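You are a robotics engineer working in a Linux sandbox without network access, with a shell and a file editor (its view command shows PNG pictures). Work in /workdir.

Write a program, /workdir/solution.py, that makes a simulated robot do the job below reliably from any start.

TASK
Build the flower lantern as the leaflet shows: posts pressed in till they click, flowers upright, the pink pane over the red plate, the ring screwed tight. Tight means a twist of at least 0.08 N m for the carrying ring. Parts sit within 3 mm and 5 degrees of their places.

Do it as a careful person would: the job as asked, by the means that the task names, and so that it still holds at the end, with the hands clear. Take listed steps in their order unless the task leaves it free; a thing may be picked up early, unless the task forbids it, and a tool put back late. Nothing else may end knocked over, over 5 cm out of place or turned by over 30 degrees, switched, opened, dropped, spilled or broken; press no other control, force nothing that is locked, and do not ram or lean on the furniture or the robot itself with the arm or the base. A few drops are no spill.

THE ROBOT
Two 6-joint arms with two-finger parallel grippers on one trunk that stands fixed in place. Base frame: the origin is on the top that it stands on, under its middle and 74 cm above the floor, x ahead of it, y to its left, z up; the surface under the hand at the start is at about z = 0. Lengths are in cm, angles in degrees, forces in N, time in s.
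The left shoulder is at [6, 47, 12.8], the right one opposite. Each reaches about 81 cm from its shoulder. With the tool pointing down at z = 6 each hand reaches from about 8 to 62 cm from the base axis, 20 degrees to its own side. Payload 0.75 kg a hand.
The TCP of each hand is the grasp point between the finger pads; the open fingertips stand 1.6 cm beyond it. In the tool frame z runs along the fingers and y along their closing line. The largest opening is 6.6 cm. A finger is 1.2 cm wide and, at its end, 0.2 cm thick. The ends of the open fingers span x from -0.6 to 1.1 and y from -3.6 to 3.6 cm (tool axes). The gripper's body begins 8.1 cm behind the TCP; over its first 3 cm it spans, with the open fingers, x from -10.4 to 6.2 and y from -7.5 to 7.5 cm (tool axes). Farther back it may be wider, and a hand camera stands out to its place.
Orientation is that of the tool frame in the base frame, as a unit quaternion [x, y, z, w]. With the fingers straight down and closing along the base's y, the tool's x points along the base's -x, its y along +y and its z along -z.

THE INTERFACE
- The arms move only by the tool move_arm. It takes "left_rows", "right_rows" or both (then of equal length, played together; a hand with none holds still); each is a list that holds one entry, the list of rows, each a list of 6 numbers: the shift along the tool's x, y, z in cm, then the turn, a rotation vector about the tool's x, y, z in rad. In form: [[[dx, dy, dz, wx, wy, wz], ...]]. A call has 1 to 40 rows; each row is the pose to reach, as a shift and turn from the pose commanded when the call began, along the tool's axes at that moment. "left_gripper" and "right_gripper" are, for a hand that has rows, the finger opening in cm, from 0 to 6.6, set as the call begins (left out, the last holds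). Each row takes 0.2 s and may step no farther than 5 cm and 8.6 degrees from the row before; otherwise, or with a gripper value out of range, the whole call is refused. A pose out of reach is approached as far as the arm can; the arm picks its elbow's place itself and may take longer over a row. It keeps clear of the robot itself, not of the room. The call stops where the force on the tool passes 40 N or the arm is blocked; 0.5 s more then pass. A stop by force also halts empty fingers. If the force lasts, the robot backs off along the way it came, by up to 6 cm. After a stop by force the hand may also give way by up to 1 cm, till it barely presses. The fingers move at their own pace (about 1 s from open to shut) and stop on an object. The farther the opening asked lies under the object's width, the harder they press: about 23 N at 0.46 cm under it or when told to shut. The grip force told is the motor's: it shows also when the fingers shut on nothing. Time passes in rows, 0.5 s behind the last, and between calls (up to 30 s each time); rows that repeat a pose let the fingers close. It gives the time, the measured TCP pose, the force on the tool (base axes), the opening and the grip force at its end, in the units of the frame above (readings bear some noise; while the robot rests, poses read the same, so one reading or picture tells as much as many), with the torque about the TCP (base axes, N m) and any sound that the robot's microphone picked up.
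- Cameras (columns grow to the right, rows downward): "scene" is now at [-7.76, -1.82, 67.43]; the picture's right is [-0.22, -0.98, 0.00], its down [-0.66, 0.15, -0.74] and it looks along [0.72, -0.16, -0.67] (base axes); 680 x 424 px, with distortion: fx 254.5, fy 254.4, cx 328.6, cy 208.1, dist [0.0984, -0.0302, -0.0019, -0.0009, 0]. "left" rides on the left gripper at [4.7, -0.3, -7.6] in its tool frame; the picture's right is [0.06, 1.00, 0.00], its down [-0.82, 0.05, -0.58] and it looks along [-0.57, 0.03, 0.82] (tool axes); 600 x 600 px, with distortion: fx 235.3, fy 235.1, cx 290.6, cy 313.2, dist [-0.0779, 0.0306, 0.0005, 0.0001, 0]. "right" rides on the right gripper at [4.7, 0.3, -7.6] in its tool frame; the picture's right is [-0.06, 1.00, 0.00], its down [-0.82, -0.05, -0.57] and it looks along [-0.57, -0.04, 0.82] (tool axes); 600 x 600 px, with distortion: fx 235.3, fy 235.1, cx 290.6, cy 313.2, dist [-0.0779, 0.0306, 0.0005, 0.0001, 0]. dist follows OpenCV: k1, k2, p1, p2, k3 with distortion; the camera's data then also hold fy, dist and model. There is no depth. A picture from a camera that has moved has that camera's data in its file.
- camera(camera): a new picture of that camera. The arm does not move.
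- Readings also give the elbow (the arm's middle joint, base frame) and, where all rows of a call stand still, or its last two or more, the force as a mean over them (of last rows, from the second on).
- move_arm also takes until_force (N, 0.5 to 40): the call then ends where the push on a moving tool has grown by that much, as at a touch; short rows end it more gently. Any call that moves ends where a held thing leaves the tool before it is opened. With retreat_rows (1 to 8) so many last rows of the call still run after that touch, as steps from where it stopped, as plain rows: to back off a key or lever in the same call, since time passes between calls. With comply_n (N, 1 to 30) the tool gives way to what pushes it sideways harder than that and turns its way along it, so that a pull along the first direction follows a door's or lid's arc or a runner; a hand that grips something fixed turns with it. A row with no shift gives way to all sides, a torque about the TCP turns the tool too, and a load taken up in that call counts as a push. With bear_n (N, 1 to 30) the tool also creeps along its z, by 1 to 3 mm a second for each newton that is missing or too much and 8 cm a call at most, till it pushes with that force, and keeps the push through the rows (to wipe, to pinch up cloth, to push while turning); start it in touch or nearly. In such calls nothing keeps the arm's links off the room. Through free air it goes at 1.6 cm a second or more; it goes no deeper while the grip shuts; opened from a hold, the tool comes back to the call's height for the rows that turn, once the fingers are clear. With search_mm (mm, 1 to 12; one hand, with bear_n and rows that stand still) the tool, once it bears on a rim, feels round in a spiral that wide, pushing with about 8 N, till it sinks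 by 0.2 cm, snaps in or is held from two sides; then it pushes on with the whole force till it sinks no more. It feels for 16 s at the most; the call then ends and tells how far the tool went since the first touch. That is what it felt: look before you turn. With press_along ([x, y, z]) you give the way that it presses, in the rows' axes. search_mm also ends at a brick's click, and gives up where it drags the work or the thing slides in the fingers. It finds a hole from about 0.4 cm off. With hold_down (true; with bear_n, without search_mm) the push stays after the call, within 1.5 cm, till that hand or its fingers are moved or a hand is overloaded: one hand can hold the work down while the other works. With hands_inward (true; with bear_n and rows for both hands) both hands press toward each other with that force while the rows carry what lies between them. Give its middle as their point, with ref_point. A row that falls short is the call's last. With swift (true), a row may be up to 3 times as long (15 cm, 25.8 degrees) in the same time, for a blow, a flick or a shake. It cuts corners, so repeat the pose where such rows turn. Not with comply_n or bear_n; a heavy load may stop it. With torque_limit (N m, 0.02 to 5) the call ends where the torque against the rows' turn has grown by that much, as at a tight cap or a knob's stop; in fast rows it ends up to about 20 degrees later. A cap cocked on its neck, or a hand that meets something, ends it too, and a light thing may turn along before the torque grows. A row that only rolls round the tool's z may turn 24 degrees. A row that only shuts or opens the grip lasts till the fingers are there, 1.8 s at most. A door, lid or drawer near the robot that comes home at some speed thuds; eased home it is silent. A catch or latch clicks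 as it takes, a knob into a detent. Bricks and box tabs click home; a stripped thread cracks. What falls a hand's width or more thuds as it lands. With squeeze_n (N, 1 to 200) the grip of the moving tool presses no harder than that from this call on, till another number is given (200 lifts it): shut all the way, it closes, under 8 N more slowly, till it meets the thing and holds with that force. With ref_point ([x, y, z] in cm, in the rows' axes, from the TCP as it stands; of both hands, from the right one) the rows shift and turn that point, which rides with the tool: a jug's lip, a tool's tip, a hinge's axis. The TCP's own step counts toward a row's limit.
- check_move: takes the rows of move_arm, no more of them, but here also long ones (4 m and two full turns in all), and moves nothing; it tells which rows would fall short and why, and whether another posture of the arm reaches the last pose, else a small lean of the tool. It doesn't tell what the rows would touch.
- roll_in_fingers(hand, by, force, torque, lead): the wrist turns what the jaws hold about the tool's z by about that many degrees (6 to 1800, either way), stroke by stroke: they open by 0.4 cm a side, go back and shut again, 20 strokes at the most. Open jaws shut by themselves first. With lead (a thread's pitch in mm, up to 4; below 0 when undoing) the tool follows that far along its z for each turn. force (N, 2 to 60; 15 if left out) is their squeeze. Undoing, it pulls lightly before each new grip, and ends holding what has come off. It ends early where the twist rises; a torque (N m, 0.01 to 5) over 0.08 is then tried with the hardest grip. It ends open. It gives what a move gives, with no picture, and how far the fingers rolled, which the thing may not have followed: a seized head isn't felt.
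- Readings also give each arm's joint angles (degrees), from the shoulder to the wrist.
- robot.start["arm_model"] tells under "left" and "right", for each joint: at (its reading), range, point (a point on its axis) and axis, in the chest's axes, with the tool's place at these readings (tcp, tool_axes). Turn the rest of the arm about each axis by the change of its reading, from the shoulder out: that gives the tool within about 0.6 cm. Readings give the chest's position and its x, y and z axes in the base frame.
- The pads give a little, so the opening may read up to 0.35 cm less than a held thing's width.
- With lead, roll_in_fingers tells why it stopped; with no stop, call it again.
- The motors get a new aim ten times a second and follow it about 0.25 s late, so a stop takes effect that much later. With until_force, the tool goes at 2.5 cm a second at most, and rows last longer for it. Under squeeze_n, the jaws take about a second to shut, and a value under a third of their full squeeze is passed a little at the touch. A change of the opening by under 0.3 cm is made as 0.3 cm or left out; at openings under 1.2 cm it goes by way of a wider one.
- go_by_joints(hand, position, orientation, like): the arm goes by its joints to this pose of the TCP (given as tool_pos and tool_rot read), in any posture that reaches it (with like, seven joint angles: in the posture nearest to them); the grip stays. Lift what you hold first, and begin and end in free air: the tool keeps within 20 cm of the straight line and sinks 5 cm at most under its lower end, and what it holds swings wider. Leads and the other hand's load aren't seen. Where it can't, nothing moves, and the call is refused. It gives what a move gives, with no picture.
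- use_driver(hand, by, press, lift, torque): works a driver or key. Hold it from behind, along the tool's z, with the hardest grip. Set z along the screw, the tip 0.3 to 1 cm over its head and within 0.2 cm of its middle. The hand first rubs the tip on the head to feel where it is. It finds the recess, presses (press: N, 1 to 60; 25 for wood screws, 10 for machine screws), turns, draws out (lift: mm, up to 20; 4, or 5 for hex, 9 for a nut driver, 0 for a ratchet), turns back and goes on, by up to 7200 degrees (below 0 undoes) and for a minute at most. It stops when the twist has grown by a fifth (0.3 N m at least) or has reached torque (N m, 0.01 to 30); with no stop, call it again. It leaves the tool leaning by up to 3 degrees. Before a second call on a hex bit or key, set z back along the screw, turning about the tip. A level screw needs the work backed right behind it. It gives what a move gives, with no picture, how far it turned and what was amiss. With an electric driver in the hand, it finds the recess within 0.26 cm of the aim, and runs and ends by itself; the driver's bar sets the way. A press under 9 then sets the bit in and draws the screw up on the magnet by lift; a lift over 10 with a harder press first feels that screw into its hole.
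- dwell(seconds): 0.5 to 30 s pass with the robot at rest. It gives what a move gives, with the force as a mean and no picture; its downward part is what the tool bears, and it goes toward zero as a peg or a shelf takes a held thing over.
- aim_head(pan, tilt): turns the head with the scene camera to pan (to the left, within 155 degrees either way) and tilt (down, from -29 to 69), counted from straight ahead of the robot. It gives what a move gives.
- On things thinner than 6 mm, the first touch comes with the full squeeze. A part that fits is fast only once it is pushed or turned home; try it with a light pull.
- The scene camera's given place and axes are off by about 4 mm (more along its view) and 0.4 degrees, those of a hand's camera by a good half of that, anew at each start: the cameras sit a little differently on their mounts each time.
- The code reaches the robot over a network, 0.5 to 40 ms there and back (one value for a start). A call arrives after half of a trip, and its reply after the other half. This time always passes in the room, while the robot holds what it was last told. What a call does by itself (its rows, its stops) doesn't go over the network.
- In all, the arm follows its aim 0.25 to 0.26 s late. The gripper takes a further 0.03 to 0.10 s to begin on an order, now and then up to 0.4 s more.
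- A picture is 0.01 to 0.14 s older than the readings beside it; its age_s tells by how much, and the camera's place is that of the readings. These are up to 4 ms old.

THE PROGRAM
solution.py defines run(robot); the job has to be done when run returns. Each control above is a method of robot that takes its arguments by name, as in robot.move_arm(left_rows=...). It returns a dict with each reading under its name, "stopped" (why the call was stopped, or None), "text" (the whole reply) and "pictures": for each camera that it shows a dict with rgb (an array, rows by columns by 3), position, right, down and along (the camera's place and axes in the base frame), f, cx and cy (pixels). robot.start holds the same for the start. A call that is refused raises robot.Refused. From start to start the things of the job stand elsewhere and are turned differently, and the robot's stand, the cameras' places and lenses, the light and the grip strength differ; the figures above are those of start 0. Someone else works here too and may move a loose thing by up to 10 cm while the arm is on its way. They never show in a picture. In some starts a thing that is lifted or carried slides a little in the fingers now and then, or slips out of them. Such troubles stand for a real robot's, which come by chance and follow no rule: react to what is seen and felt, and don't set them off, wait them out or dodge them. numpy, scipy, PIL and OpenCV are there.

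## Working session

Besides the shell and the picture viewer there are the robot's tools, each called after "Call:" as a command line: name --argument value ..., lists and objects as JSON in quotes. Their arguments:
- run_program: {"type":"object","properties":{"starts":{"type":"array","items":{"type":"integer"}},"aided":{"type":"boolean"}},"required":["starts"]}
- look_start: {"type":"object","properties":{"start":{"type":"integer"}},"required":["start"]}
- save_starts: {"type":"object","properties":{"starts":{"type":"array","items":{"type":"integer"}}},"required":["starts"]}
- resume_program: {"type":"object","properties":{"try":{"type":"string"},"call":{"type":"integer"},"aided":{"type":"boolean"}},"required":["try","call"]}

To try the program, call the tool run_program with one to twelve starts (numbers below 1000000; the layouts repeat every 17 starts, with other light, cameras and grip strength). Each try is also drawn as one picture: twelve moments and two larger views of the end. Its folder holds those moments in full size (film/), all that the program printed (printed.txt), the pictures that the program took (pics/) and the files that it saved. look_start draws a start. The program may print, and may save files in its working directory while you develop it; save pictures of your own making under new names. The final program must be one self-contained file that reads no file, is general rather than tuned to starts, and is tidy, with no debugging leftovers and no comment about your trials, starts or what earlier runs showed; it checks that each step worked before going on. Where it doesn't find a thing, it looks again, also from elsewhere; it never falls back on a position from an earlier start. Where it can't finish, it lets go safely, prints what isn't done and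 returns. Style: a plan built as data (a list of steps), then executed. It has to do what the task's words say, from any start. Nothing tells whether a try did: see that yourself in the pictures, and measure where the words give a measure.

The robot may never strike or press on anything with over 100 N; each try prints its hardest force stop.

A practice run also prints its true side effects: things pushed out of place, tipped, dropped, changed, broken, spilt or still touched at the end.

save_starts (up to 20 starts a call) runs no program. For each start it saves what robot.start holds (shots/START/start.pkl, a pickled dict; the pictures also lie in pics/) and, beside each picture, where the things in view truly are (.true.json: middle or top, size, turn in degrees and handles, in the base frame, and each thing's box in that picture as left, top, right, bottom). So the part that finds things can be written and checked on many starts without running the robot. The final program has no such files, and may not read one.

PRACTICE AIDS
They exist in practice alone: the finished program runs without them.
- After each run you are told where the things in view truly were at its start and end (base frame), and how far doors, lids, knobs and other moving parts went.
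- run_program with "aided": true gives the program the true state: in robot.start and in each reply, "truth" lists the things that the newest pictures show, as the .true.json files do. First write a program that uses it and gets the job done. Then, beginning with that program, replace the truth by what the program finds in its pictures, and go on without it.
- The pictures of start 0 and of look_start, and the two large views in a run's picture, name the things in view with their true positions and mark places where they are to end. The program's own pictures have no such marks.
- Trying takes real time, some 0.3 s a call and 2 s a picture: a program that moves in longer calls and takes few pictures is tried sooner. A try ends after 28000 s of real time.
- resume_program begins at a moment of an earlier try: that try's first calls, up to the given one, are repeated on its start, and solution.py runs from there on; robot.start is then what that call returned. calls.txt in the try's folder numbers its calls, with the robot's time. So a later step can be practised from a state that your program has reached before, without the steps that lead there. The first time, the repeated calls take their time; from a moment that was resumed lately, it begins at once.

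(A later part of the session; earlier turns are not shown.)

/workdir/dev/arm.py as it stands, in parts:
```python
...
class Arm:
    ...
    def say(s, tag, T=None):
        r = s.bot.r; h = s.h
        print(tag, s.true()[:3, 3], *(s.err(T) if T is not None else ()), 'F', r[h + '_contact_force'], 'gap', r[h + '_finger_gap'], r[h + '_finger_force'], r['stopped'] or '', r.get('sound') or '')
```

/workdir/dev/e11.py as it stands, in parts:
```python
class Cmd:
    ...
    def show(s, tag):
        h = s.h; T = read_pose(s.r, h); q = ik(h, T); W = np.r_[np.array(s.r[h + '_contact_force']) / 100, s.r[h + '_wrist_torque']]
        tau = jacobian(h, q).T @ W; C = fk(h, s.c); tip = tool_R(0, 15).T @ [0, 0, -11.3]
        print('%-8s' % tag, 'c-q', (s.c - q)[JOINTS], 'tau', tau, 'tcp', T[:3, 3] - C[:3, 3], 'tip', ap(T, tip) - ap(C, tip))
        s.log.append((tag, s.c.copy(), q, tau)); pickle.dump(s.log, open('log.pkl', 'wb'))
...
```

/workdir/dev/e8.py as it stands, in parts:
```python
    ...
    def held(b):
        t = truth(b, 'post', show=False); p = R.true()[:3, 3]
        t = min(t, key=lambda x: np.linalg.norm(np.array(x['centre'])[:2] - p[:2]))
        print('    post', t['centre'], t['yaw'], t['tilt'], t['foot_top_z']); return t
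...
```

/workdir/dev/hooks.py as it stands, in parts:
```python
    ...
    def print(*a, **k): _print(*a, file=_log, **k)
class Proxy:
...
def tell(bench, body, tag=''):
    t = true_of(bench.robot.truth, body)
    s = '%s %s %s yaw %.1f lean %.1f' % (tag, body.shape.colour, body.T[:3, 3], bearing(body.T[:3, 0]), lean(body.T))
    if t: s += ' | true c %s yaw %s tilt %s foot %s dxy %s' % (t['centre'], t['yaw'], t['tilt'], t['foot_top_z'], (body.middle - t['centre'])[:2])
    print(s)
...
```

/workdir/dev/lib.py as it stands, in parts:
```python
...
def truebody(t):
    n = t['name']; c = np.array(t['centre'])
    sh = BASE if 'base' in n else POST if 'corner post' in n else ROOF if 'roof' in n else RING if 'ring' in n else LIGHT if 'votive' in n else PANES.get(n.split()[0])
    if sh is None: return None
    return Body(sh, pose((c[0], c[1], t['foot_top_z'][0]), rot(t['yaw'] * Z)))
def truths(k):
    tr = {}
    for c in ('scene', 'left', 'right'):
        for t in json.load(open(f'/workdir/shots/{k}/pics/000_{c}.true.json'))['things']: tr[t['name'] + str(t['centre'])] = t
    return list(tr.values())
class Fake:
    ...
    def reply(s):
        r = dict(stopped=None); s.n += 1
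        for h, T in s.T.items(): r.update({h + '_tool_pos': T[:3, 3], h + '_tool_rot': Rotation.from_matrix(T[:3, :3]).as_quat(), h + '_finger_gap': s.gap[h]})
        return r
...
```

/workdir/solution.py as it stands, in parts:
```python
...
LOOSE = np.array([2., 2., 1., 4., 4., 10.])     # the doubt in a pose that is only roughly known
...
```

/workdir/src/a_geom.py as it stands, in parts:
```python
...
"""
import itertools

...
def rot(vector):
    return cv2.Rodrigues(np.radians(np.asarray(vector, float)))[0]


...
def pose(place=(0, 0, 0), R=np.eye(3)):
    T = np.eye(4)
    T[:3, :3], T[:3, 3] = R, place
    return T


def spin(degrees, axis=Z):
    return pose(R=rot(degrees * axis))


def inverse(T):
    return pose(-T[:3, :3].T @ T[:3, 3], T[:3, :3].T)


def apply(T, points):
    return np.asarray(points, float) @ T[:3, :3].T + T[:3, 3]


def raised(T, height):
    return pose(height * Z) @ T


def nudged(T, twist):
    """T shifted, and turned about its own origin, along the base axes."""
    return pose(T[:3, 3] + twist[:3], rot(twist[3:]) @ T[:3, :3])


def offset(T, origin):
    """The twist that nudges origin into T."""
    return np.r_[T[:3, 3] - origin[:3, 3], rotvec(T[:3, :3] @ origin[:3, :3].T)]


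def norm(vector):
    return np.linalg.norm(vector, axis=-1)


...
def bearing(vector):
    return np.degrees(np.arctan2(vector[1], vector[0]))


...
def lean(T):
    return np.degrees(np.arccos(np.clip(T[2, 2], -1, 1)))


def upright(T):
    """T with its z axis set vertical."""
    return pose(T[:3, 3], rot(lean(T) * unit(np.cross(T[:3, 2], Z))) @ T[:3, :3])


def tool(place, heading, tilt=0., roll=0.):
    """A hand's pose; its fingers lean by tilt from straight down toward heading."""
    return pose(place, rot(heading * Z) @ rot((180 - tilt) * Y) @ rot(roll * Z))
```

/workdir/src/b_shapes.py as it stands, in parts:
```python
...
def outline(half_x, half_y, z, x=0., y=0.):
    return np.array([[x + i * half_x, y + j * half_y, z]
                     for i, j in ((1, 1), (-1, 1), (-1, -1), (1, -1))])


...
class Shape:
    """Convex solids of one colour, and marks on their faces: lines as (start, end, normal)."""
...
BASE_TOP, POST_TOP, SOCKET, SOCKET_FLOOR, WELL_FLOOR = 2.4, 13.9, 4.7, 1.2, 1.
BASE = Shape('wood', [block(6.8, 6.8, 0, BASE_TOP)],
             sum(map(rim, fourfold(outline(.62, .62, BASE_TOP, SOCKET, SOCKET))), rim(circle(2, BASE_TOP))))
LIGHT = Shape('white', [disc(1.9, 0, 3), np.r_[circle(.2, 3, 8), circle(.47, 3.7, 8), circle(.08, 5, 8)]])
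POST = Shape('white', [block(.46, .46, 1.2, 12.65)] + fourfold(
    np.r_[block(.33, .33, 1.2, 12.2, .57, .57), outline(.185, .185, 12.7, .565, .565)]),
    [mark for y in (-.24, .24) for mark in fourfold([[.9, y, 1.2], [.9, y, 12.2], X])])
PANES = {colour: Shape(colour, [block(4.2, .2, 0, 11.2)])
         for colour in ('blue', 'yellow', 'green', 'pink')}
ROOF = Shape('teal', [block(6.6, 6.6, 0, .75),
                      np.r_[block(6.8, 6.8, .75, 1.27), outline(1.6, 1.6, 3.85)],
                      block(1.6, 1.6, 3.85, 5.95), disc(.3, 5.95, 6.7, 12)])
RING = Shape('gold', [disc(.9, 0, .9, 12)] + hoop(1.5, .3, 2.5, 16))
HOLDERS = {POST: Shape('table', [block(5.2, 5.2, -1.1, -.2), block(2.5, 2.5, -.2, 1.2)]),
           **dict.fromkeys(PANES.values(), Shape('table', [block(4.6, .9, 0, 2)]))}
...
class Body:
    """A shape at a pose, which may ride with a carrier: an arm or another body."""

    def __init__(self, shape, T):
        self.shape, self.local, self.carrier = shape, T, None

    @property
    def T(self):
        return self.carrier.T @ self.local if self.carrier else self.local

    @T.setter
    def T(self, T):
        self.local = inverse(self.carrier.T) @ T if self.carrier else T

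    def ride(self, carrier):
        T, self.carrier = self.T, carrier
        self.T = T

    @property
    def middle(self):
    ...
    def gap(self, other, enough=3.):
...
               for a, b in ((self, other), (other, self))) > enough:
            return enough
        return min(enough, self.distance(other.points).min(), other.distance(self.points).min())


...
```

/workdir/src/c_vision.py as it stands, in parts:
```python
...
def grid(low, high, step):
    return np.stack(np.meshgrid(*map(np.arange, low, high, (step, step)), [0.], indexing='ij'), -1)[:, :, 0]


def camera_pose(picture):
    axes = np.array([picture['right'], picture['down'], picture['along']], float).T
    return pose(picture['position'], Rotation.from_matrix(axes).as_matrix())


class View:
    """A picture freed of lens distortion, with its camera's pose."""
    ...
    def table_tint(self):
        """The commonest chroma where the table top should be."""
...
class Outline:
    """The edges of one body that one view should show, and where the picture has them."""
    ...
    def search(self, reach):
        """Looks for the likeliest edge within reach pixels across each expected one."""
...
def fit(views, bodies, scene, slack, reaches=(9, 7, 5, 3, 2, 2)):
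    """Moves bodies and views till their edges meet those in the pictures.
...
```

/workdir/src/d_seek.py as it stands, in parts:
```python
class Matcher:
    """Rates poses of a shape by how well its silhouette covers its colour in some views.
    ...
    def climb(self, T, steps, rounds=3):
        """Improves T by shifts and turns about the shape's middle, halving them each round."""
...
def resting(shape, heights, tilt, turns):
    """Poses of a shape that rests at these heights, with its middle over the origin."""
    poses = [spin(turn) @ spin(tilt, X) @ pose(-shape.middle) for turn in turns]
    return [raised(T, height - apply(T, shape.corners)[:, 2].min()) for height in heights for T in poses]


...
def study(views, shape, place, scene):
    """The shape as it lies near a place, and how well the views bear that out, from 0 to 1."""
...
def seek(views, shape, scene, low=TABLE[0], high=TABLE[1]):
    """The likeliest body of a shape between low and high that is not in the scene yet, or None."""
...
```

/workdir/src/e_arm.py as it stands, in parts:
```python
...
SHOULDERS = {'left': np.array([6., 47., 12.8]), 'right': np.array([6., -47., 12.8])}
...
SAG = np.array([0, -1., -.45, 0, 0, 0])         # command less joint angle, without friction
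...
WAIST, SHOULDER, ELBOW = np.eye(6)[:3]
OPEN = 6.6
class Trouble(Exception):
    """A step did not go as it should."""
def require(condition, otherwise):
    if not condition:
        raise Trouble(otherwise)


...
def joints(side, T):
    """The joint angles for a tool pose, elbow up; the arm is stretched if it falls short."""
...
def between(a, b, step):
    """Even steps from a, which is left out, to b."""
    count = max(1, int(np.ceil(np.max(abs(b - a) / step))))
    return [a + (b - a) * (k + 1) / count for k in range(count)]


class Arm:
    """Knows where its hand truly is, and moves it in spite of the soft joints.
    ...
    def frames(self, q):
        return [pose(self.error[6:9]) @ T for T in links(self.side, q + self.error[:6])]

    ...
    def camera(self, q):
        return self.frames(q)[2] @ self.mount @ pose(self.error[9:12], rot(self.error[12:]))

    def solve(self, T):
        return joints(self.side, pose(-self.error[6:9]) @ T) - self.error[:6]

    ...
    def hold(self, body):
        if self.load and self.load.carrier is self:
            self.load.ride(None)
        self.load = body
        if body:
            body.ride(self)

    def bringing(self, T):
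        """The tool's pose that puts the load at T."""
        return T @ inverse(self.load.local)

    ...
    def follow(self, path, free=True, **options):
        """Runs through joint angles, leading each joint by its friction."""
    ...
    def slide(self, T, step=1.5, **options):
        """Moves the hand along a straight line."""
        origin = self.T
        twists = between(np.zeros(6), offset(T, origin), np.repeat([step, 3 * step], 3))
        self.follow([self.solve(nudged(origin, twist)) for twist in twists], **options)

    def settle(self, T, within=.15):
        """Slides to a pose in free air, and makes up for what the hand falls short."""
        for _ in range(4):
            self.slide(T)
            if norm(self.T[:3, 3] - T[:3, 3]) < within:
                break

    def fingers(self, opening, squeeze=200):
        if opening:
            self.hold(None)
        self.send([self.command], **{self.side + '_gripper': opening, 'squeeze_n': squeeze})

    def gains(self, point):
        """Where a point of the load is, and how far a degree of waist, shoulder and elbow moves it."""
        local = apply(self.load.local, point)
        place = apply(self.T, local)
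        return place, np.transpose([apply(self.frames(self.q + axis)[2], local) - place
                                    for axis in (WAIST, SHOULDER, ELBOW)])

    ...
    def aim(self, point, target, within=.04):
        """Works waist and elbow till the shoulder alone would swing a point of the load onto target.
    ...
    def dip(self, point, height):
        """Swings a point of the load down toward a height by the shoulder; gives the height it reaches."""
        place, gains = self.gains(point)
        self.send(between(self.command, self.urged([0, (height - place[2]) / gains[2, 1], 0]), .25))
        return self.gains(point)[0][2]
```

```bash
cd /workdir; cat > src/f_bench.py <<'E'
# ------------------------------------------------------------------------------------- bench

LEAFLET = Body(Shape('white', [np.r_[outline(12.5, 28, 0, 17.5, -5), outline(5, 28, 27, 10, -5)]]), pose())
PARTS = [ROOF, *PANES.values(), POST, POST, POST, POST, LIGHT, RING]
ARM_DOUBT = np.array([1, 1, 1, 3, 3, 3, .7, .7, .7, .3, .3, .3, .25, .25, .25])
STATIONS = (0, 20, 0), (-35, 35, 50), (-30, 50, -40), (0, 50, 0), (30, 50, 40), (35, 35, -50)
PARKED = (42, 40, 25), -35, 0       # place, heading and tilt of the left hand; the right mirrors it
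OUTLOOKS = ([((50, 22, 22), -25, 0), ((34, 14, 25), 10, 0), PARKED],
            [((56, 34, 20), -65, 15), ((50, 4, 24), -35, 30), ((31, 30, 22), -10, 0), PARKED])


class Bench:
    """The robot, and what it knows of the things on the table."""

    def __init__(self, robot):
        self.robot = robot
        self.arms = self.left, self.right = Arm(robot, 'left'), Arm(robot, 'right')
        self.tints = {name: View(picture).table_tint() for name, picture in robot.start['pictures'].items()}
        self.head = camera_pose(robot.start['pictures']['scene'])
        self.base = None
        self.plate = None       # the turn about the base's z that brings its -y side to the red plate
        self.parts, self.holders = [], []
        self.floor = 15.        # the height that travelling hands keep above

    @property
    def things(self):
        return self.parts + self.holders + ([self.base] if self.base else [])

    def others(self, *bodies):
        return [thing for thing in self.things if thing not in bodies]

    def loose(self, shape):
        return [part for part in self.parts if part.shape is shape and not part.carrier]

    def fitted(self, shape):
        return [part for part in self.parts if part.shape is shape and part.carrier is self.base]

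    def other(self, arm):
        return self.right if arm is self.left else self.left

    def clearance(self, arm, q, gap=None, spare=()):
        """How near the arm and its load come to anything but the spare bodies, up to 3 cm."""
        own = arm.bodies(q, gap or arm.gap)
        palm, other = own[0], self.other(arm)
        if arm.load:
            own.append(Body(arm.load.shape, palm.T @ arm.load.local))
        scene = self.others(arm.load, *spare) + [LEAFLET] + other.bodies(other.q, other.gap)
        return min(palm.bottom - BOARD, *(a.gap(b) for a in own for b in scene))

    def travel(self, arm, T):
        """Takes a hand to a pose by its joints, over whatever is in the way."""
        def room(q):
            tip = arm.frames(q)[2]
            bottom = Body(arm.load.shape, tip @ arm.load.local).bottom if arm.load else tip[2, 3] - 2
            return min(self.clearance(arm, q), bottom - self.floor)

        start, goal = arm.q, arm.solve(T)
        if abs(start - goal).max() < 1.5:
            return
        margin = min(2., room(start), room(goal)) - .3
        for lift in (0, 5, 10, 15, 22, 30, 40):
            stops = start, start - lift * SHOULDER, goal - lift * SHOULDER, goal
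            path = [q for a, b in zip(stops, stops[1:]) if abs(a - b).max() > .01
                    for q in between(a, b, [3, 3, 4, 6, 6, 7])]
            if all(room(q) > margin for q in path):
                return arm.follow(path)
        raise Trouble(f'the {arm.side} arm has no free way')

    def mirrored(self, arm, place, heading, tilt):
        out = 1 if arm is self.left else -1
        return tool(np.multiply(place, [1, out, 1]), heading * out, tilt)

    def park(self, arm):
        self.travel(arm, self.mirrored(arm, *PARKED))

    def is_free(self, arm, T):
        return arm.strain(T) < .8 and self.clearance(arm, arm.solve(T)) > 2

    def look(self, arm=None):
        """A view from this arm's camera, or from the head."""
        name = arm.side if arm else 'scene'
        view = View(self.robot.camera(camera=name)['pictures'][name])
        if arm:
            arm.q = joints(arm.side, view.T @ inverse(arm.mount))
        view.T = arm.camera(arm.q) if arm else self.head
        view.tint = self.tints[name]
        for each in self.arms:
            view.hands += each.bodies(each.q, each.gap)[slice(1, 3) if each is arm else slice(None)]
        return view

    def look_from(self, eyes, target, arms):
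        """A view of target from one of these places, by whichever arm gets there most easily."""
        options = []
        for arm, eye, turn, tilt, roll in itertools.product(
                arms, eyes, (-40, 0, 40), (0, 15, 30, 45, 60), range(-120, 121, 30)):
            T = tool(eye, bearing(eye - SHOULDERS[arm.side]) + turn, tilt, roll) @ pose(-arm.mount[:3, 3])
            sight = apply(inverse(T @ arm.mount), target)
            aside = norm((sight[:2] / sight[2] - [0, -.55]) / [.9, .35])
            if sight[2] > 0 and aside < 1:
                options.append((aside + arm.strain(T) + abs(roll) / 200, arm, T))
        for _, arm, T in sorted(options, key=lambda option: option[0]):
            if self.is_free(arm, T):
                self.park(self.other(arm))
                self.travel(arm, T)
                return self.look(arm)
        raise Trouble('there is no place to look from')

    def refit(self, views, body, slack=LOOSE):
        """Corrects a body's pose from views, and tells how well they bear it out."""
        matcher = Matcher(views, body.shape, self.others(body), body.middle)
        body.T = matcher.climb(body.T, slack * [.4, .4, .4, 0, 0, .4])
        return fit(views, [body], self.others(body), {body: slack})[0]

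    def spot_base(self):
        """The base as the head sees it, and that view."""
        view = self.look()
        base = seek([view], BASE, [])
        require(base, 'the base is not in sight')
        fit([view], [base], [], {base: LOOSE * [1, 1, .01, .01, .01, 1]}, (4, 3, 2, 2))
        return base, view

    def take_station(self, arm, target, turn, tilt, roll):
        """Points a hand at target from above, turned from the arm's own bearing by turn."""
        heading = bearing(target - SHOULDERS[arm.side]) + turn
        for angle in sorted(range(0, 65, 5), key=lambda angle: abs(angle - tilt)):
            T = tool(target, heading, angle, roll) @ pose(-21 / np.cos(np.radians(angle)) * Z)
            if self.is_free(arm, T):
                return self.travel(arm, T)

    def calibrate(self):
        """Finds the errors of both arms and of the head from pictures of the base."""
        for arm in self.arms:
            self.park(arm)
        base, _ = self.spot_base()
        first, sights = base.T, []
        for arm in self.arms:
            for station in STATIONS:
                self.take_station(arm, apply(base.T, BASE_TOP * Z), *station)
                view, seen = self.look(arm), Body(BASE, base.T)
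                if self.refit([view], seen) > .5:
                    edges = Outline(view, seen, [])
                    edges.search(2)
                    edges.weight *= edges.seen & (abs(edges.errors()[1]) < 1.2)
                    sights.append((arm, arm.q, edges))
                    misfit = self.adjust(sights, base, first)
            self.park(arm)
            require(sum(sight[0] is arm for sight in sights) > 3, 'the base is not seen by the hand')
        again, view = self.spot_base()
        print('calibrated', len(sights), misfit, again.T[:3, 3] - first[:3, 3], self.left.error, self.right.error)  #dbg
        require(norm(again.T[:3, 3] - first[:3, 3]) < .4 and misfit < 1, 'the base has been moved')
        fit([view], [base], [], {view: np.full(6, .5)})
        self.head, self.base = view.T, base

    def adjust(self, sights, base, first):
        """Fits the arms' errors and the base's place to all sights; gives the misfit in pixels."""
        def residuals(x):
            self.left.error, self.right.error = x[:30].reshape(2, 15) * ARM_DOUBT
            base.T = nudged(first, np.r_[x[30:32], 0, 0, 0, 2 * x[32]])
            errors = []
            for arm, q, edges in sights:
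                edges.view.T, edges.body = arm.camera(q), base
                errors.append(edges.errors()[1] * np.sqrt(edges.weight))
            return np.concatenate(errors + [x])

        errors = residuals(least_squares(residuals, np.zeros(33), max_nfev=8).x)
        return np.sqrt(np.mean(errors[:-33] ** 2))

    def survey(self):
        """Finds the base and every part that is neither fitted nor held."""
        for arm in self.arms:
            self.park(arm)
        views, self.floor = [self.look()], 15.
        for outlooks in OUTLOOKS:
            for arm in self.arms:
                for T in (self.mirrored(arm, *outlook) for outlook in outlooks):
                    if not arm.load and self.is_free(arm, T):
                        self.travel(arm, T)
                        views.append(self.look(arm))
            missing = self.take_stock(views)
            if not missing:
                break
        self.floor = 3.
        self.holders = self.holders or [Body(HOLDERS[part.shape], upright(part.T))
                                        for part in self.parts if part.shape in HOLDERS]

    def take_stock(self, views):
        """Finds all loose things anew in views; gives the shapes that they don't show."""
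        self.parts = [part for part in self.parts if part.carrier]
        if fit(views, [self.base], self.parts, {self.base: RESTING}, (4, 3, 2, 2))[0] < .5:
            found = seek(views, BASE, [])
            require(found, 'the base is not in sight')
            self.base.T = nearest(found.T, self.base.T)
        wanted, missing = list(PARTS), []
        for part in self.parts:
            wanted.remove(part.shape)
        for shape in wanted:
            found = seek(views, shape, self.things)
            tell(self, found, 'survey') if found else print('missing', shape.colour)  #dbg
            if found:
                self.parts.append(found)
            else:
                missing.append(shape)
        return missing


E
python - <<'E'
p='/workdir/src/b_shapes.py'; s=open(p).read()
s=s.replace("""    @property
    def points(self):""","""    @property
    def bottom(self):
        return apply(self.T, self.shape.corners)[:, 2].min()

    @property
    def points(self):""")
open(p,'w').write(s)
p='/workdir/src/a_geom.py'; s=open(p).read()
s=s.replace('''def tool(place''','''def nearest(T, like, period=90):
    """T spun about its own z by whole periods, so that it is turned most like another pose."""
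    return T @ spin(period * round(bearing(T[:3, :3].T @ like[:3, 0]) / period))


def tool(place''')
open(p,'w').write(s)
E
cat > src/g_hand.py <<'E'
# ---------------------------------------------------------------------------------- handling


def grasps(point, headings, tilts, depth=0.):
    """Tool poses, each with a cost, whose fingers cross a point depth beyond the TCP.

    The first tilt is the best.
    """
    return [(tool(point, heading, tilt) @ pose(-depth * Z), abs(tilt - tilts[0]) / 40)
            for heading in headings for tilt in tilts]


def turned(options, turns):
    return [(spin(turn) @ T, cost) for turn in turns for T, cost in options]


# How a part is taken: the opening to come with, the opening that then holds it, how far it is
# lifted at first, and the poses of the tool in the part's frame.
Handling = collections.namedtuple('Handling', 'opening width lift grasps')
QUARTERS = 0, 90, 180, 270
HANDLING = {
    BASE: Handling(OPEN, 4.85, .4, turned(grasps((0, -4.4, 1.6), (0, 180), (20, 10, 30, 40), 1.6), QUARTERS)),
    LIGHT: Handling(5.2, 3.65, 4, grasps(2.2 * Z, range(0, 360, 15), (25, 0, 12, 35, 45, 55), 1)),
    POST: Handling(4, 1.75, 3, grasps(11.4 * Z, QUARTERS, (15, 5, 25, 35))),
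}
STANDOFF = 5.5      # how far from a part the hand stops to look
NEAR = np.array([.5, .5, .4, 2., 2., 3.])       # the doubt in a pose just found
STEADY = np.array([.3, .3, .2, .4, .4, 1.5])    # the same for the base


def effort(bench, arm, poses, opening, spare):
    """What it costs a hand to be at these poses: for its reach, and for lack of room."""
    cost = max(map(arm.strain, poses))
    if cost < np.inf:
        room = min(bench.clearance(arm, arm.solve(T), opening, spare) for T in poses)
        cost += max(0, 1.8 - room) ** 2 if room > 0 else np.inf
    return cost


def choose(bench, body, arms, goals):
    """The arm, grasp and goal by which a body is most easily moved."""
    handling, options = HANDLING[body.shape], []
    for arm, (grasp, cost) in itertools.product(arms, handling.grasps):
        T = body.T @ grasp
        poses = T, T @ pose(-STANDOFF * Z), raised(T, handling.lift)
        away = min(.5, norm(offset(poses[1], arm.T) / np.repeat([10, 100], 3)))
        options.append((cost + away, max(map(arm.strain, poses)), arm, grasp, poses))
    best, least = None, np.inf
    for cost, strain, arm, grasp, poses in sorted(options, key=lambda option: option[0] + option[1]):
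        if cost + strain >= least:
            break
        cost += effort(bench, arm, poses, handling.opening, [body])
        for goal, height in sorted(goals, key=lambda goal: arm.strain(goal[0] @ grasp)):
            if cost < least:
                turning = abs(arm.solve(goal @ grasp) - arm.solve(poses[0]))[3:].max() / 400
                total = cost + turning + effort(bench, arm, [goal @ grasp, raised(goal, height) @ grasp],
                                                handling.opening, [body, bench.base])
                if total < least:
                    best, least = (arm, grasp, goal), total
    require(best, 'there is no way to take hold of it')
    print('  choose', best[0].side, 'cost %.2f tilt %.0f heading %.0f' % (least, 180 - lean(body.T @ best[1]), bearing(-(body.T @ best[1])[:3, 0])))  #dbg
    return best


def examine(bench, arm, body):
    """Finds from close by how a loose body lies."""
    views, others = [bench.look(arm)], bench.others(body)
    seen, trust = study(views, body.shape, body.middle, others)
    print('  examine', bench.robot.shots - 1, 'trust %.2f' % trust)  #dbg
    require(trust > .5, 'it is not where it was')
    body.T = seen.T
    fit(views, [body], others, {body: NEAR}, (3, 2, 2))
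    tell(bench, body, '  seen')  #dbg


def pick(bench, body, arms, goals):
    """Takes a body up in a way that suits one of the goals; gives the arm and that goal.

    A goal is a pose, and the height above it from which the body must come.
    """
    handling = HANDLING[body.shape]
    for looks in range(5):
        arm, grasp, goal = choose(bench, body, arms, goals)
        ready = body.T @ grasp @ pose(-STANDOFF * Z)
        if looks and norm(offset(ready, arm.T) / np.repeat([2, 15], 3)) < 1:
            break
        require(looks < 4, 'its pose is not clear')
        if not bench.other(arm).load:
            bench.park(bench.other(arm))
        bench.travel(arm, ready)
        arm.fingers(OPEN)
        examine(bench, arm, body)
    arm.fingers(handling.opening)
    arm.slide(body.T @ grasp @ pose(-3.5 * Z))
    arm.settle(body.T @ grasp)
    print('  at grasp', offset(arm.T, body.T @ grasp))  #dbg
    arm.fingers(0)
    print('  gap', arm.gap, arm.reply[arm.side + '_finger_force'])  #dbg
    require(abs(arm.gap - handling.width) < .2 + handling.width / 15, 'the fingers have missed it')
    arm.hold(body)
    arm.slide(raised(arm.T, handling.lift), step=1)
    return arm, goal


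def release(arm):
    """Lets go of the load and draws back."""
    arm.fingers(HANDLING[arm.load.shape].opening)
    arm.slide(arm.T @ pose(-STANDOFF * Z))


def check(bench, arm, slack=NEAR, posts=()):
    """Measures the load, the base and some of its posts in one picture."""
    views, load, base = [bench.look(arm)], arm.load, bench.base
    before = [load.T, base.T]  #dbg
    slacks = {base: STEADY, load: slack, **dict.fromkeys(posts, np.array([.05, .05, .05, 1, 1, 1]))}
    support = fit(views, list(slacks), bench.things, slacks, (6, 4, 3, 2, 2))
    print('  check', bench.robot.shots - 1, np.array(support), 'load', offset(load.T, before[0]), 'base', offset(base.T, before[1]))  #dbg
    require(min(support[:2]) > .5, 'the part or the base is not where it should be')


E
cat > src/h_steps.py <<'E'
# ------------------------------------------------------------------------------------- steps

WORKPLACE = np.array([40.5, -11.5, 0])      # the right hand can work all round the lantern here


def bring_base(bench):
    """Slides the base to where the right hand can work on it, with its sides along x and y."""
    base = bench.base

    def room(T):
        return min(Body(BASE, T).gap(other) - (2 if other.shape is LIGHT else 0) for other in bench.others(base))

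    places = [pose(WORKPLACE + shift) for shift in sorted(grid((-2, -2), (2.1, 2.1), 1).reshape(-1, 3), key=norm)]
    place = max(places, key=lambda T: min(room(T), .8))
    arm, goal = pick(bench, base, bench.arms, [(place @ spin(turn), 1) for turn in QUARTERS])
    half = nudged(base.T, offset(raised(goal, .4), base.T) / 2)
    arm.slide(arm.bringing(max((pose(shift) @ half for shift in (0 * X, 2 * Y, -2 * Y, 2 * X, -2 * X)),
                               key=lambda T: min(room(T), .8))), step=1)
    arm.slide(arm.bringing(raised(goal, .4)), step=1)
    arm.settle(arm.bringing(goal))
    release(arm)
    examine(bench, arm, base)
    base.T = nearest(base.T, place)
    require(norm(offset(base.T, place) / [1.5, 1.5, 1, 2, 2, 8]) < 1, 'the base has not followed')


def fit_light(bench):
    seat = pose(WELL_FLOOR * Z)
    arm, goal = pick(bench, bench.loose(LIGHT)[0], bench.arms,
                     [(bench.base.T @ seat @ spin(turn), 5) for turn in range(0, 360, 15)])
    light, seat = arm.load, inverse(bench.base.T) @ goal
    bench.park(bench.other(arm))
    bench.travel(arm, arm.bringing(raised(bench.base.T @ seat, 4.5)))
    check(bench, arm)
    arm.settle(arm.bringing(raised(bench.base.T @ seat, 2)))
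    check(bench, arm)
    insert(bench, arm, seat, BASE_TOP - WELL_FLOOR, np.zeros(3), .08)
    arm.slide(arm.bringing(raised(bench.base.T @ seat, .25)), step=.5, free=False)
    release(arm)
    light.ride(bench.base)
    light.local = seat
    print(fit([bench.look(arm)], [light], bench.things, {light: NEAR}), offset(light.local, seat)); tell(bench, light)


def insert(bench, arm, seat, depth, point, within):
    """Enters the load into its seat on the base, which it meets depth above its place there."""
    mouth = apply(raised(bench.base.T @ seat, depth), point)
    arm.settle(arm.bringing(raised(bench.base.T @ seat, depth + .45)))
    n = bench.robot.n  #dbg
    arm.aim(point, mouth, within)
    print('  aimed', bench.robot.n - n, arm.gains(point)[0] - mouth, offset(arm.load.T, bench.base.T @ seat)[3:])  #dbg
    for push in (.5, .8):
        height = arm.dip(point, mouth[2] - push)
        print('  dip', arm.gains(point)[0] - mouth, arm.reply[arm.side + '_contact_force'], arm.command - SAG - arm.q)  #dbg
        if height < mouth[2] - .3:
            return True
    return False


def fit_post(bench, x, y):
    socket = pose((x * SOCKET, y * SOCKET, SOCKET_FLOOR))
    post = max(bench.loose(POST), key=lambda post: post.T[1, 3])
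    arm, goal = pick(bench, post, [bench.right], [(bench.base.T @ socket @ spin(turn), 4) for turn in QUARTERS])
    seat = inverse(bench.base.T) @ goal
    bench.travel(arm, arm.bringing(raised(bench.base.T @ seat, 4)))
    check(bench, arm)
    for _ in range(5):
        arm.settle(arm.bringing(raised(bench.base.T @ seat, 1.9)))
        check(bench, arm)
        if insert(bench, arm, seat, BASE_TOP - SOCKET_FLOOR, np.zeros(3), .04):
            break
    for depth in (.3, -.1, -.5, -.9, -1.3):
        arm.slide(arm.bringing(raised(bench.base.T @ seat, depth)), step=.3, free=False)
        print('  push', depth, offset(post.T, bench.base.T @ seat), arm.reply[arm.side + '_contact_force'], arm.reply['text'][-120:])
    check(bench, arm); print(offset(post.T, bench.base.T @ seat)); tell(bench, post)
    release(arm)
    post.ride(bench.base)
    print(fit([bench.look(arm)], [bench.base, post], bench.things, {bench.base: STEADY, post: NEAR}), offset(post.local, seat)); tell(bench, post)


E
sed -i 's/^import itertools/import collections\nimport itertools/' src/a_geom.py
cat > dev/t.py <<'E'
exec(open('/workdir/dev/lib.py').read())
def world(k):
    r = Proxy(Fake(k)); b = Bench(r)
    tr = truths(k)
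    if k == 0: tr.append(dict(name='votive', centre=[63.4, 25.9, 2.5], yaw=0, tilt=0, foot_top_z=[0, 5]))
    bodies = [(truebody(t), t) for t in tr if truebody(t)]
    b.base = [x for x, t in bodies if x.shape is BASE][0]; b.parts = [x for x, t in bodies if x.shape is not BASE]
    board = [t for t in tr if 'pane rack' in t['name']]
    for x, t in bodies:
        if t['tilt'] > 10 and x.shape is LIGHT:
            d = np.sign(t['centre'][0] - board[0]['centre'][0]) * rot((board[0]['yaw'] - 90) * Z)[:, 0]
            x.T = pose(t['centre'], rot(t['tilt'] * np.cross(Z, d))) @ pose(-2.5 * Z)
        if t['tilt'] > 10 and x.shape is RING: x.T = pose(np.r_[t['centre'][:2], 0]) @ resting(RING, [.9], 101, [t['yaw']])[0]
    b.holders = [Body(HOLDERS[p.shape], p.T) for p in b.parts if p.shape in HOLDERS]; b.floor = 3
    for a in b.arms: b.park(a)
    return b
if __name__ == '__main__':
  for k in range(17):
    b = world(k); t0 = time.time(); print('start', k, b.base.T[:2, 3], b.loose(LIGHT)[0].middle)
    try:
        arm, g, goal = choose(b, b.base, b.arms, [(pose(WORKPLACE) @ spin(t), 1) for t in QUARTERS]); print('     turn %.0f' % offset(goal, b.base.T)[5])
        b.base.T = pose(WORKPLACE)
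        choose(b, b.loose(LIGHT)[0], b.arms, [(b.base.T @ pose(Z) @ spin(turn), 5) for turn in range(0, 360, 15)])
    except Trouble as e: print('  ', e)
E
cp dev/t.py dev/world.py; time python dev/t.py
```

```text
start 0 [42.7 -1.8] [63.4 25.9  2.5]
  choose left cost 1.59 tilt 40 heading -101
     turn 11
  choose left cost 1.13 tilt 45 heading -75
start 1 [43.1 -5.1] [34.9 32.1  3.4]
  choose left cost 1.48 tilt 40 heading -74
     turn -16
  choose left cost 1.23 tilt 45 heading -95
start 2 [40.7 -3.2] [50.6 36.3  3.4]
  choose right cost 2.03 tilt 30 heading 39
     turn 51
  choose left cost 1.18 tilt 45 heading -56
start 3 [46.5 -8.8] [51.   6.2  2.5]
  choose right cost 0.61 tilt 20 heading 134
     turn -44
  choose left cost 1.32 tilt 45 heading 1
start 4 [40.5 -6.8] [57.9 17.6  3.4]
  choose right cost 0.66 tilt 20 heading 119
     turn -29
   there is no way to take hold of it
start 5 [40.3 -5.8] [31.4 35.4  3. ]
  choose right cost 1.06 tilt 20 heading 37
     turn 53
  choose left cost 2.10 tilt 33 heading -144
start 6 [46.5 -7.1] [60.8 -1.7  2.5]
  choose right cost 0.68 tilt 20 heading 75
     turn 15
  choose left cost 1.78 tilt 45 heading -44
start 7 [49.9 -3.7] [46.8 45.3  2.5]
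  choose left cost 1.43 tilt 40 heading -65
     turn -25
  choose left cost 1.20 tilt 45 heading -51
start 8 [42.8 -7.3] [44.4  6.1  2.5]
  choose right cost 0.79 tilt 30 heading 79
     turn 11
  choose left cost 1.62 tilt 35 heading 8
start 9 [49.6 -4.9] [31.5  1.4  2.5]
  choose right cost 0.89 tilt 30 heading 61
     turn 29
  choose left cost 2.80 tilt 45 heading -152
start 10 [49.6 -2.1] [31.8 25.   3. ]
  choose right cost 1.88 tilt 40 heading 65
     turn -65
  choose left cost 2.31 tilt 42 heading -124
start 11 [44.  -6.7] [61.  16.3  3. ]
  choose right cost 0.94 tilt 20 heading 99
     turn -9
   there is no way to take hold of it
start 12 [48.9 -9.8] [33.7 40.5  2.5]
  choose right cost 0.57 tilt 20 heading 65
     turn 25
  choose left cost 1.39 tilt 45 heading -79
start 13 [50.2 -1. ] [36.8  5.2  2.5]
  choose left cost 1.90 tilt 40 heading -48
     turn -42
  choose left cost 3.98 tilt 35 heading -138
start 14 [40.1 -4.5] [44.6 42.5  2.5]
  choose right cost 1.19 tilt 30 heading 83
     turn 7
  choose left cost 1.21 tilt 45 heading -59
start 15 [49.1 -7.7] [36.  31.6  3.4]
  choose right cost 0.84 tilt 20 heading 79
     turn 11
  choose left cost 1.22 tilt 45 heading -89
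start 16 [43.2 -3.8] [61.7 -7.2  2.5]
  choose right cost 1.54 tilt 30 heading 45
     turn 45
  choose right cost 1.25 tilt 45 heading 55
real	2m1.445s
user	2m0.922s
sys	0m0.609s
```

```bash
cd /workdir; ls; ls src dev; wc -l src/*.py dev/*.py; cat mk.sh; cat src/a_geom.py src/b_shapes.py
```

```text
__pycache__
dev
mk.sh
pics
runs
shots
solution.py
src
start0
v
dev:
arm.py
cal.pkl
cal0.pkl
cam.py
common.py
e1.py
e10.py
e11.py
e12.py
e2.py
e3.py
e4.py
e5.py
e6.py
e7.py
e8.py
e9.py
fit0.py
hooks.py
kin.py
lib.py
mont.py
mot0.py
t.py
t2.py
world.py
x0.py
x1.py

src:
a_geom.py
b_shapes.py
c_vision.py
d_seek.py
e_arm.py
f_bench.py
g_hand.py
h_steps.py
   96 src/a_geom.py
  155 src/b_shapes.py
  222 src/c_vision.py
  114 src/d_seek.py
  190 src/e_arm.py
  205 src/f_bench.py
  120 src/g_hand.py
   80 src/h_steps.py
   56 dev/arm.py
   29 dev/cam.py
   15 dev/common.py
   15 dev/e1.py
   33 dev/e10.py
   31 dev/e11.py
   35 dev/e12.py
    7 dev/e2.py
   32 dev/e3.py
   25 dev/e4.py
   22 dev/e5.py
   38 dev/e6.py
   28 dev/e7.py
   32 dev/e8.py
   37 dev/e9.py
   55 dev/fit0.py
   55 dev/hooks.py
   61 dev/kin.py
   58 dev/lib.py
   15 dev/mont.py
   30 dev/mot0.py
   24 dev/t.py
   10 dev/t2.py
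   24 dev/world.py
   16 dev/x0.py
   11 dev/x1.py
 1976 total
#!/bin/bash
cd /workdir; cat src/[a-z]_*.py dev/hooks.py "$@" > solution.py; python -m py_compile solution.py
"""Builds the flower lantern: light, posts, panes, roof and ring, in the leaflet's order.

Every part is found by fitting its shape to the pictures.  Both arms are first calibrated on
the lantern base; the right hand then does the fitting, and the left hand brings it what lies
out of its reach.  Lengths are in cm, angles in degrees, poses are 4 x 4 matrices.
"""
import collections
import itertools

import cv2
import numpy as np
from scipy.ndimage import gaussian_filter1d
from scipy.optimize import least_squares
from scipy.spatial import ConvexHull
from scipy.spatial.transform import Rotation

# ---------------------------------------------------------------------------------- geometry

X, Y, Z = np.eye(3)


def rot(vector):
    return cv2.Rodrigues(np.radians(np.asarray(vector, float)))[0]


def rotvec(R):
    return np.degrees(Rotation.from_matrix(R[:3, :3]).as_rotvec())


def pose(place=(0, 0, 0), R=np.eye(3)):
    T = np.eye(4)
    T[:3, :3], T[:3, 3] = R, place
    return T


def spin(degrees, axis=Z):
    return pose(R=rot(degrees * axis))


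def inverse(T):
    return pose(-T[:3, :3].T @ T[:3, 3], T[:3, :3].T)


def apply(T, points):
    return np.asarray(points, float) @ T[:3, :3].T + T[:3, 3]


def raised(T, height):
    return pose(height * Z) @ T


def nudged(T, twist):
    """T shifted, and turned about its own origin, along the base axes."""
    return pose(T[:3, 3] + twist[:3], rot(twist[3:]) @ T[:3, :3])


def offset(T, origin):
    """The twist that nudges origin into T."""
    return np.r_[T[:3, 3] - origin[:3, 3], rotvec(T[:3, :3] @ origin[:3, :3].T)]


def norm(vector):
    return np.linalg.norm(vector, axis=-1)


def unit(vector):
    return vector / (norm(vector)[..., None] + 1e-12)


def bearing(vector):
    return np.degrees(np.arctan2(vector[1], vector[0]))


def wrap(angle, period=360):
    return (angle + period / 2) % period - period / 2


def lean(T):
    return np.degrees(np.arccos(np.clip(T[2, 2], -1, 1)))


def upright(T):
    """T with its z axis set vertical."""
    return pose(T[:3, 3], rot(lean(T) * unit(np.cross(T[:3, 2], Z))) @ T[:3, :3])


def nearest(T, like, period=90):
    """T spun about its own z by whole periods, so that it is turned most like another pose."""
    return T @ spin(period * round(bearing(T[:3, :3].T @ like[:3, 0]) / period))


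def tool(place, heading, tilt=0., roll=0.):
    """A hand's pose; its fingers lean by tilt from straight down toward heading."""
    return pose(place, rot(heading * Z) @ rot((180 - tilt) * Y) @ rot(roll * Z))


# ------------------------------------------------------------------------------------ shapes


def outline(half_x, half_y, z, x=0., y=0.):
    return np.array([[x + i * half_x, y + j * half_y, z]
                     for i, j in ((1, 1), (-1, 1), (-1, -1), (1, -1))])


def circle(radius, z, count=24):
    angles = np.arange(count) * 2 * np.pi / count
    return np.c_[radius * np.cos(angles), radius * np.sin(angles), np.full(count, z)]


def block(half_x, half_y, bottom, top, x=0., y=0.):
    return np.r_[outline(half_x, half_y, bottom, x, y), outline(half_x, half_y, top, x, y)]


def disc(radius, bottom, top, count=24):
    return np.r_[circle(radius, bottom, count), circle(radius, top, count)]


def fourfold(points):
    return [apply(spin(90 * k), points) for k in range(4)]


def edge_points(a, b, normals, widths):
    """Rows of point, step to the next, both faces' normals and their widths along an edge."""
    count = int(np.ceil(4 * norm(b - a) ** .7))
    points = a + np.outer((np.arange(count) + .5) / count, b - a)
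    return np.c_[points, np.tile(np.r_[(b - a) / count, normals[0], normals[1], widths], (count, 1))]


def rim(points):
    return [(a, b, Z) for a, b in zip(points, np.roll(points, 1, 0))]


class Shape:
    """Convex solids of one colour, and marks on their faces: lines as (start, end, normal)."""

    def __init__(self, colour, solids, marks=()):
        self.colour = colour
        self.solids = solids
        hulls = [ConvexHull(solid) for solid in solids]
        planes = [np.unique(hull.equations.round(4), axis=0) for hull in hulls]
        most = max(map(len, planes))
        self.planes = np.array([np.resize(p, (most, 4)) for p in planes])
        self.corners = np.vstack(solids)
        self.middle = (self.corners.min(0) + self.corners.max(0)) / 2
        self.radius = norm(self.corners - self.middle).max()
        cloud = np.random.default_rng(0).uniform(self.corners.min(0), self.corners.max(0), (2000, 3))
        self.inner = cloud[self.distance(cloud) < 0][:48]
        edges = np.vstack([edge for hull in hulls for edge in self._edges(hull)])
        points, n1, n2 = edges[:, :3], edges[:, 6:9], edges[:, 9:12]
        seam = np.any([self.distance(points + .03 * a - .01 * b) < 0
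                       for a, b in ((n1, n2), (n2, n1))], axis=0)
        self.edges = np.vstack([edges[~seam]] + [edge_points(a, b, (n, n), (1, 1)) for a, b, n in marks])

    @staticmethod
    def _edges(hull):
        for i, corner in np.ndindex(hull.neighbors.shape):
            j = hull.neighbors[i, corner]
            planes = hull.equations[[i, j]]
            if i < j and planes[0, :3] @ planes[1, :3] < .9999:
                a, b = hull.points[np.delete(hull.simplices[i], corner)]
                reach = norm(np.cross(hull.points - a, unit(b - a)))
                widths = [reach[abs(hull.points @ p[:3] + p[3]) < 1e-3].max() for p in planes]
                yield edge_points(a, b, planes[:, :3], widths)

    def distance(self, points):
        """About how far points lie outside the shape."""
        return (self.planes[..., :3] @ points.T + self.planes[..., 3:]).max(1).min(0)

    def hit(self, origin, rays):
        """The multiple of each ray at which it enters the shape."""
        slope = self.planes[..., :3] @ rays.T + 1e-12
        steps = -(self.planes[..., :3] @ origin + self.planes[..., 3])[..., None] / slope
        enter = np.where(slope < 0, steps, -np.inf).max(1)
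        leave = np.where(slope > 0, steps, np.inf).min(1)
        return np.where((enter < leave) & (enter > 0), enter, np.inf).min(0)


def hoop(radius, thickness, height, count):
    """The pieces of a ring that stands in the x-z plane."""
    section = circle(thickness, 0, 8) + radius * X
    cuts = [apply(spin(360 * k / count, Y), section) + height * Z for k in range(count + 1)]
    return [np.r_[a, b] for a, b in zip(cuts, cuts[1:])]


BASE_TOP, POST_TOP, SOCKET, SOCKET_FLOOR, WELL_FLOOR = 2.4, 13.9, 4.7, 1.2, 1.
BASE = Shape('wood', [block(6.8, 6.8, 0, BASE_TOP)],
             sum(map(rim, fourfold(outline(.62, .62, BASE_TOP, SOCKET, SOCKET))), rim(circle(2, BASE_TOP))))
LIGHT = Shape('white', [disc(1.9, 0, 3), np.r_[circle(.2, 3, 8), circle(.47, 3.7, 8), circle(.08, 5, 8)]])
POST = Shape('white', [block(.46, .46, 1.2, 12.65)] + fourfold(
    np.r_[block(.33, .33, 1.2, 12.2, .57, .57), outline(.185, .185, 12.7, .565, .565)]),
    [mark for y in (-.24, .24) for mark in fourfold([[.9, y, 1.2], [.9, y, 12.2], X])])
PANES = {colour: Shape(colour, [block(4.2, .2, 0, 11.2)])
         for colour in ('blue', 'yellow', 'green', 'pink')}
ROOF = Shape('teal', [block(6.6, 6.6, 0, .75),
                      np.r_[block(6.8, 6.8, .75, 1.27), outline(1.6, 1.6, 3.85)],
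                      block(1.6, 1.6, 3.85, 5.95), disc(.3, 5.95, 6.7, 12)])
RING = Shape('gold', [disc(.9, 0, .9, 12)] + hoop(1.5, .3, 2.5, 16))
HOLDERS = {POST: Shape('table', [block(5.2, 5.2, -1.1, -.2), block(2.5, 2.5, -.2, 1.2)]),
           **dict.fromkeys(PANES.values(), Shape('table', [block(4.6, .9, 0, 2)]))}
FINGER = Shape('dark', [np.r_[outline(.55, .1, 1.6, 0, .15), outline(2.9, .7, -5.5, 0, 1.4)],
                        block(2.2, 1.6, -8.1, -3.8, 0, 2.3)])
PALM = Shape('dark', [block(3, 7.5, -15, -8.1), block(1.6, 2, -11, -7, 4.6),
                      block(3.7, 4, -15, -9, -6.7), block(3, 3.5, -22, -15)])
LIMB = Shape('dark', [block(3, 3, 0, 30)])


class Body:
    """A shape at a pose, which may ride with a carrier: an arm or another body."""

    def __init__(self, shape, T):
        self.shape, self.local, self.carrier = shape, T, None

    @property
    def T(self):
        return self.carrier.T @ self.local if self.carrier else self.local

    @T.setter
    def T(self, T):
        self.local = inverse(self.carrier.T) @ T if self.carrier else T

    def ride(self, carrier):
        T, self.carrier = self.T, carrier
        self.T = T

    @property
    def middle(self):
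        return apply(self.T, self.shape.middle)

    @property
    def bottom(self):
        return apply(self.T, self.shape.corners)[:, 2].min()

    @property
    def points(self):
        return apply(self.T, self.shape.edges[::2, :3])

    def distance(self, points):
        return self.shape.distance(apply(inverse(self.T), points))

    def gap(self, other, enough=3.):
        """About how far two bodies are apart, or enough if they are farther."""
        if max(a.distance(b.middle[None])[0] - b.shape.radius
               for a, b in ((self, other), (other, self))) > enough:
            return enough
        return min(enough, self.distance(other.points).min(), other.distance(self.points).min())


def hand_bodies(T, gap):
    return [Body(PALM, T)] + [Body(FINGER, T @ spin(turn) @ pose(gap / 2 * Y)) for turn in (0, 180)]
```

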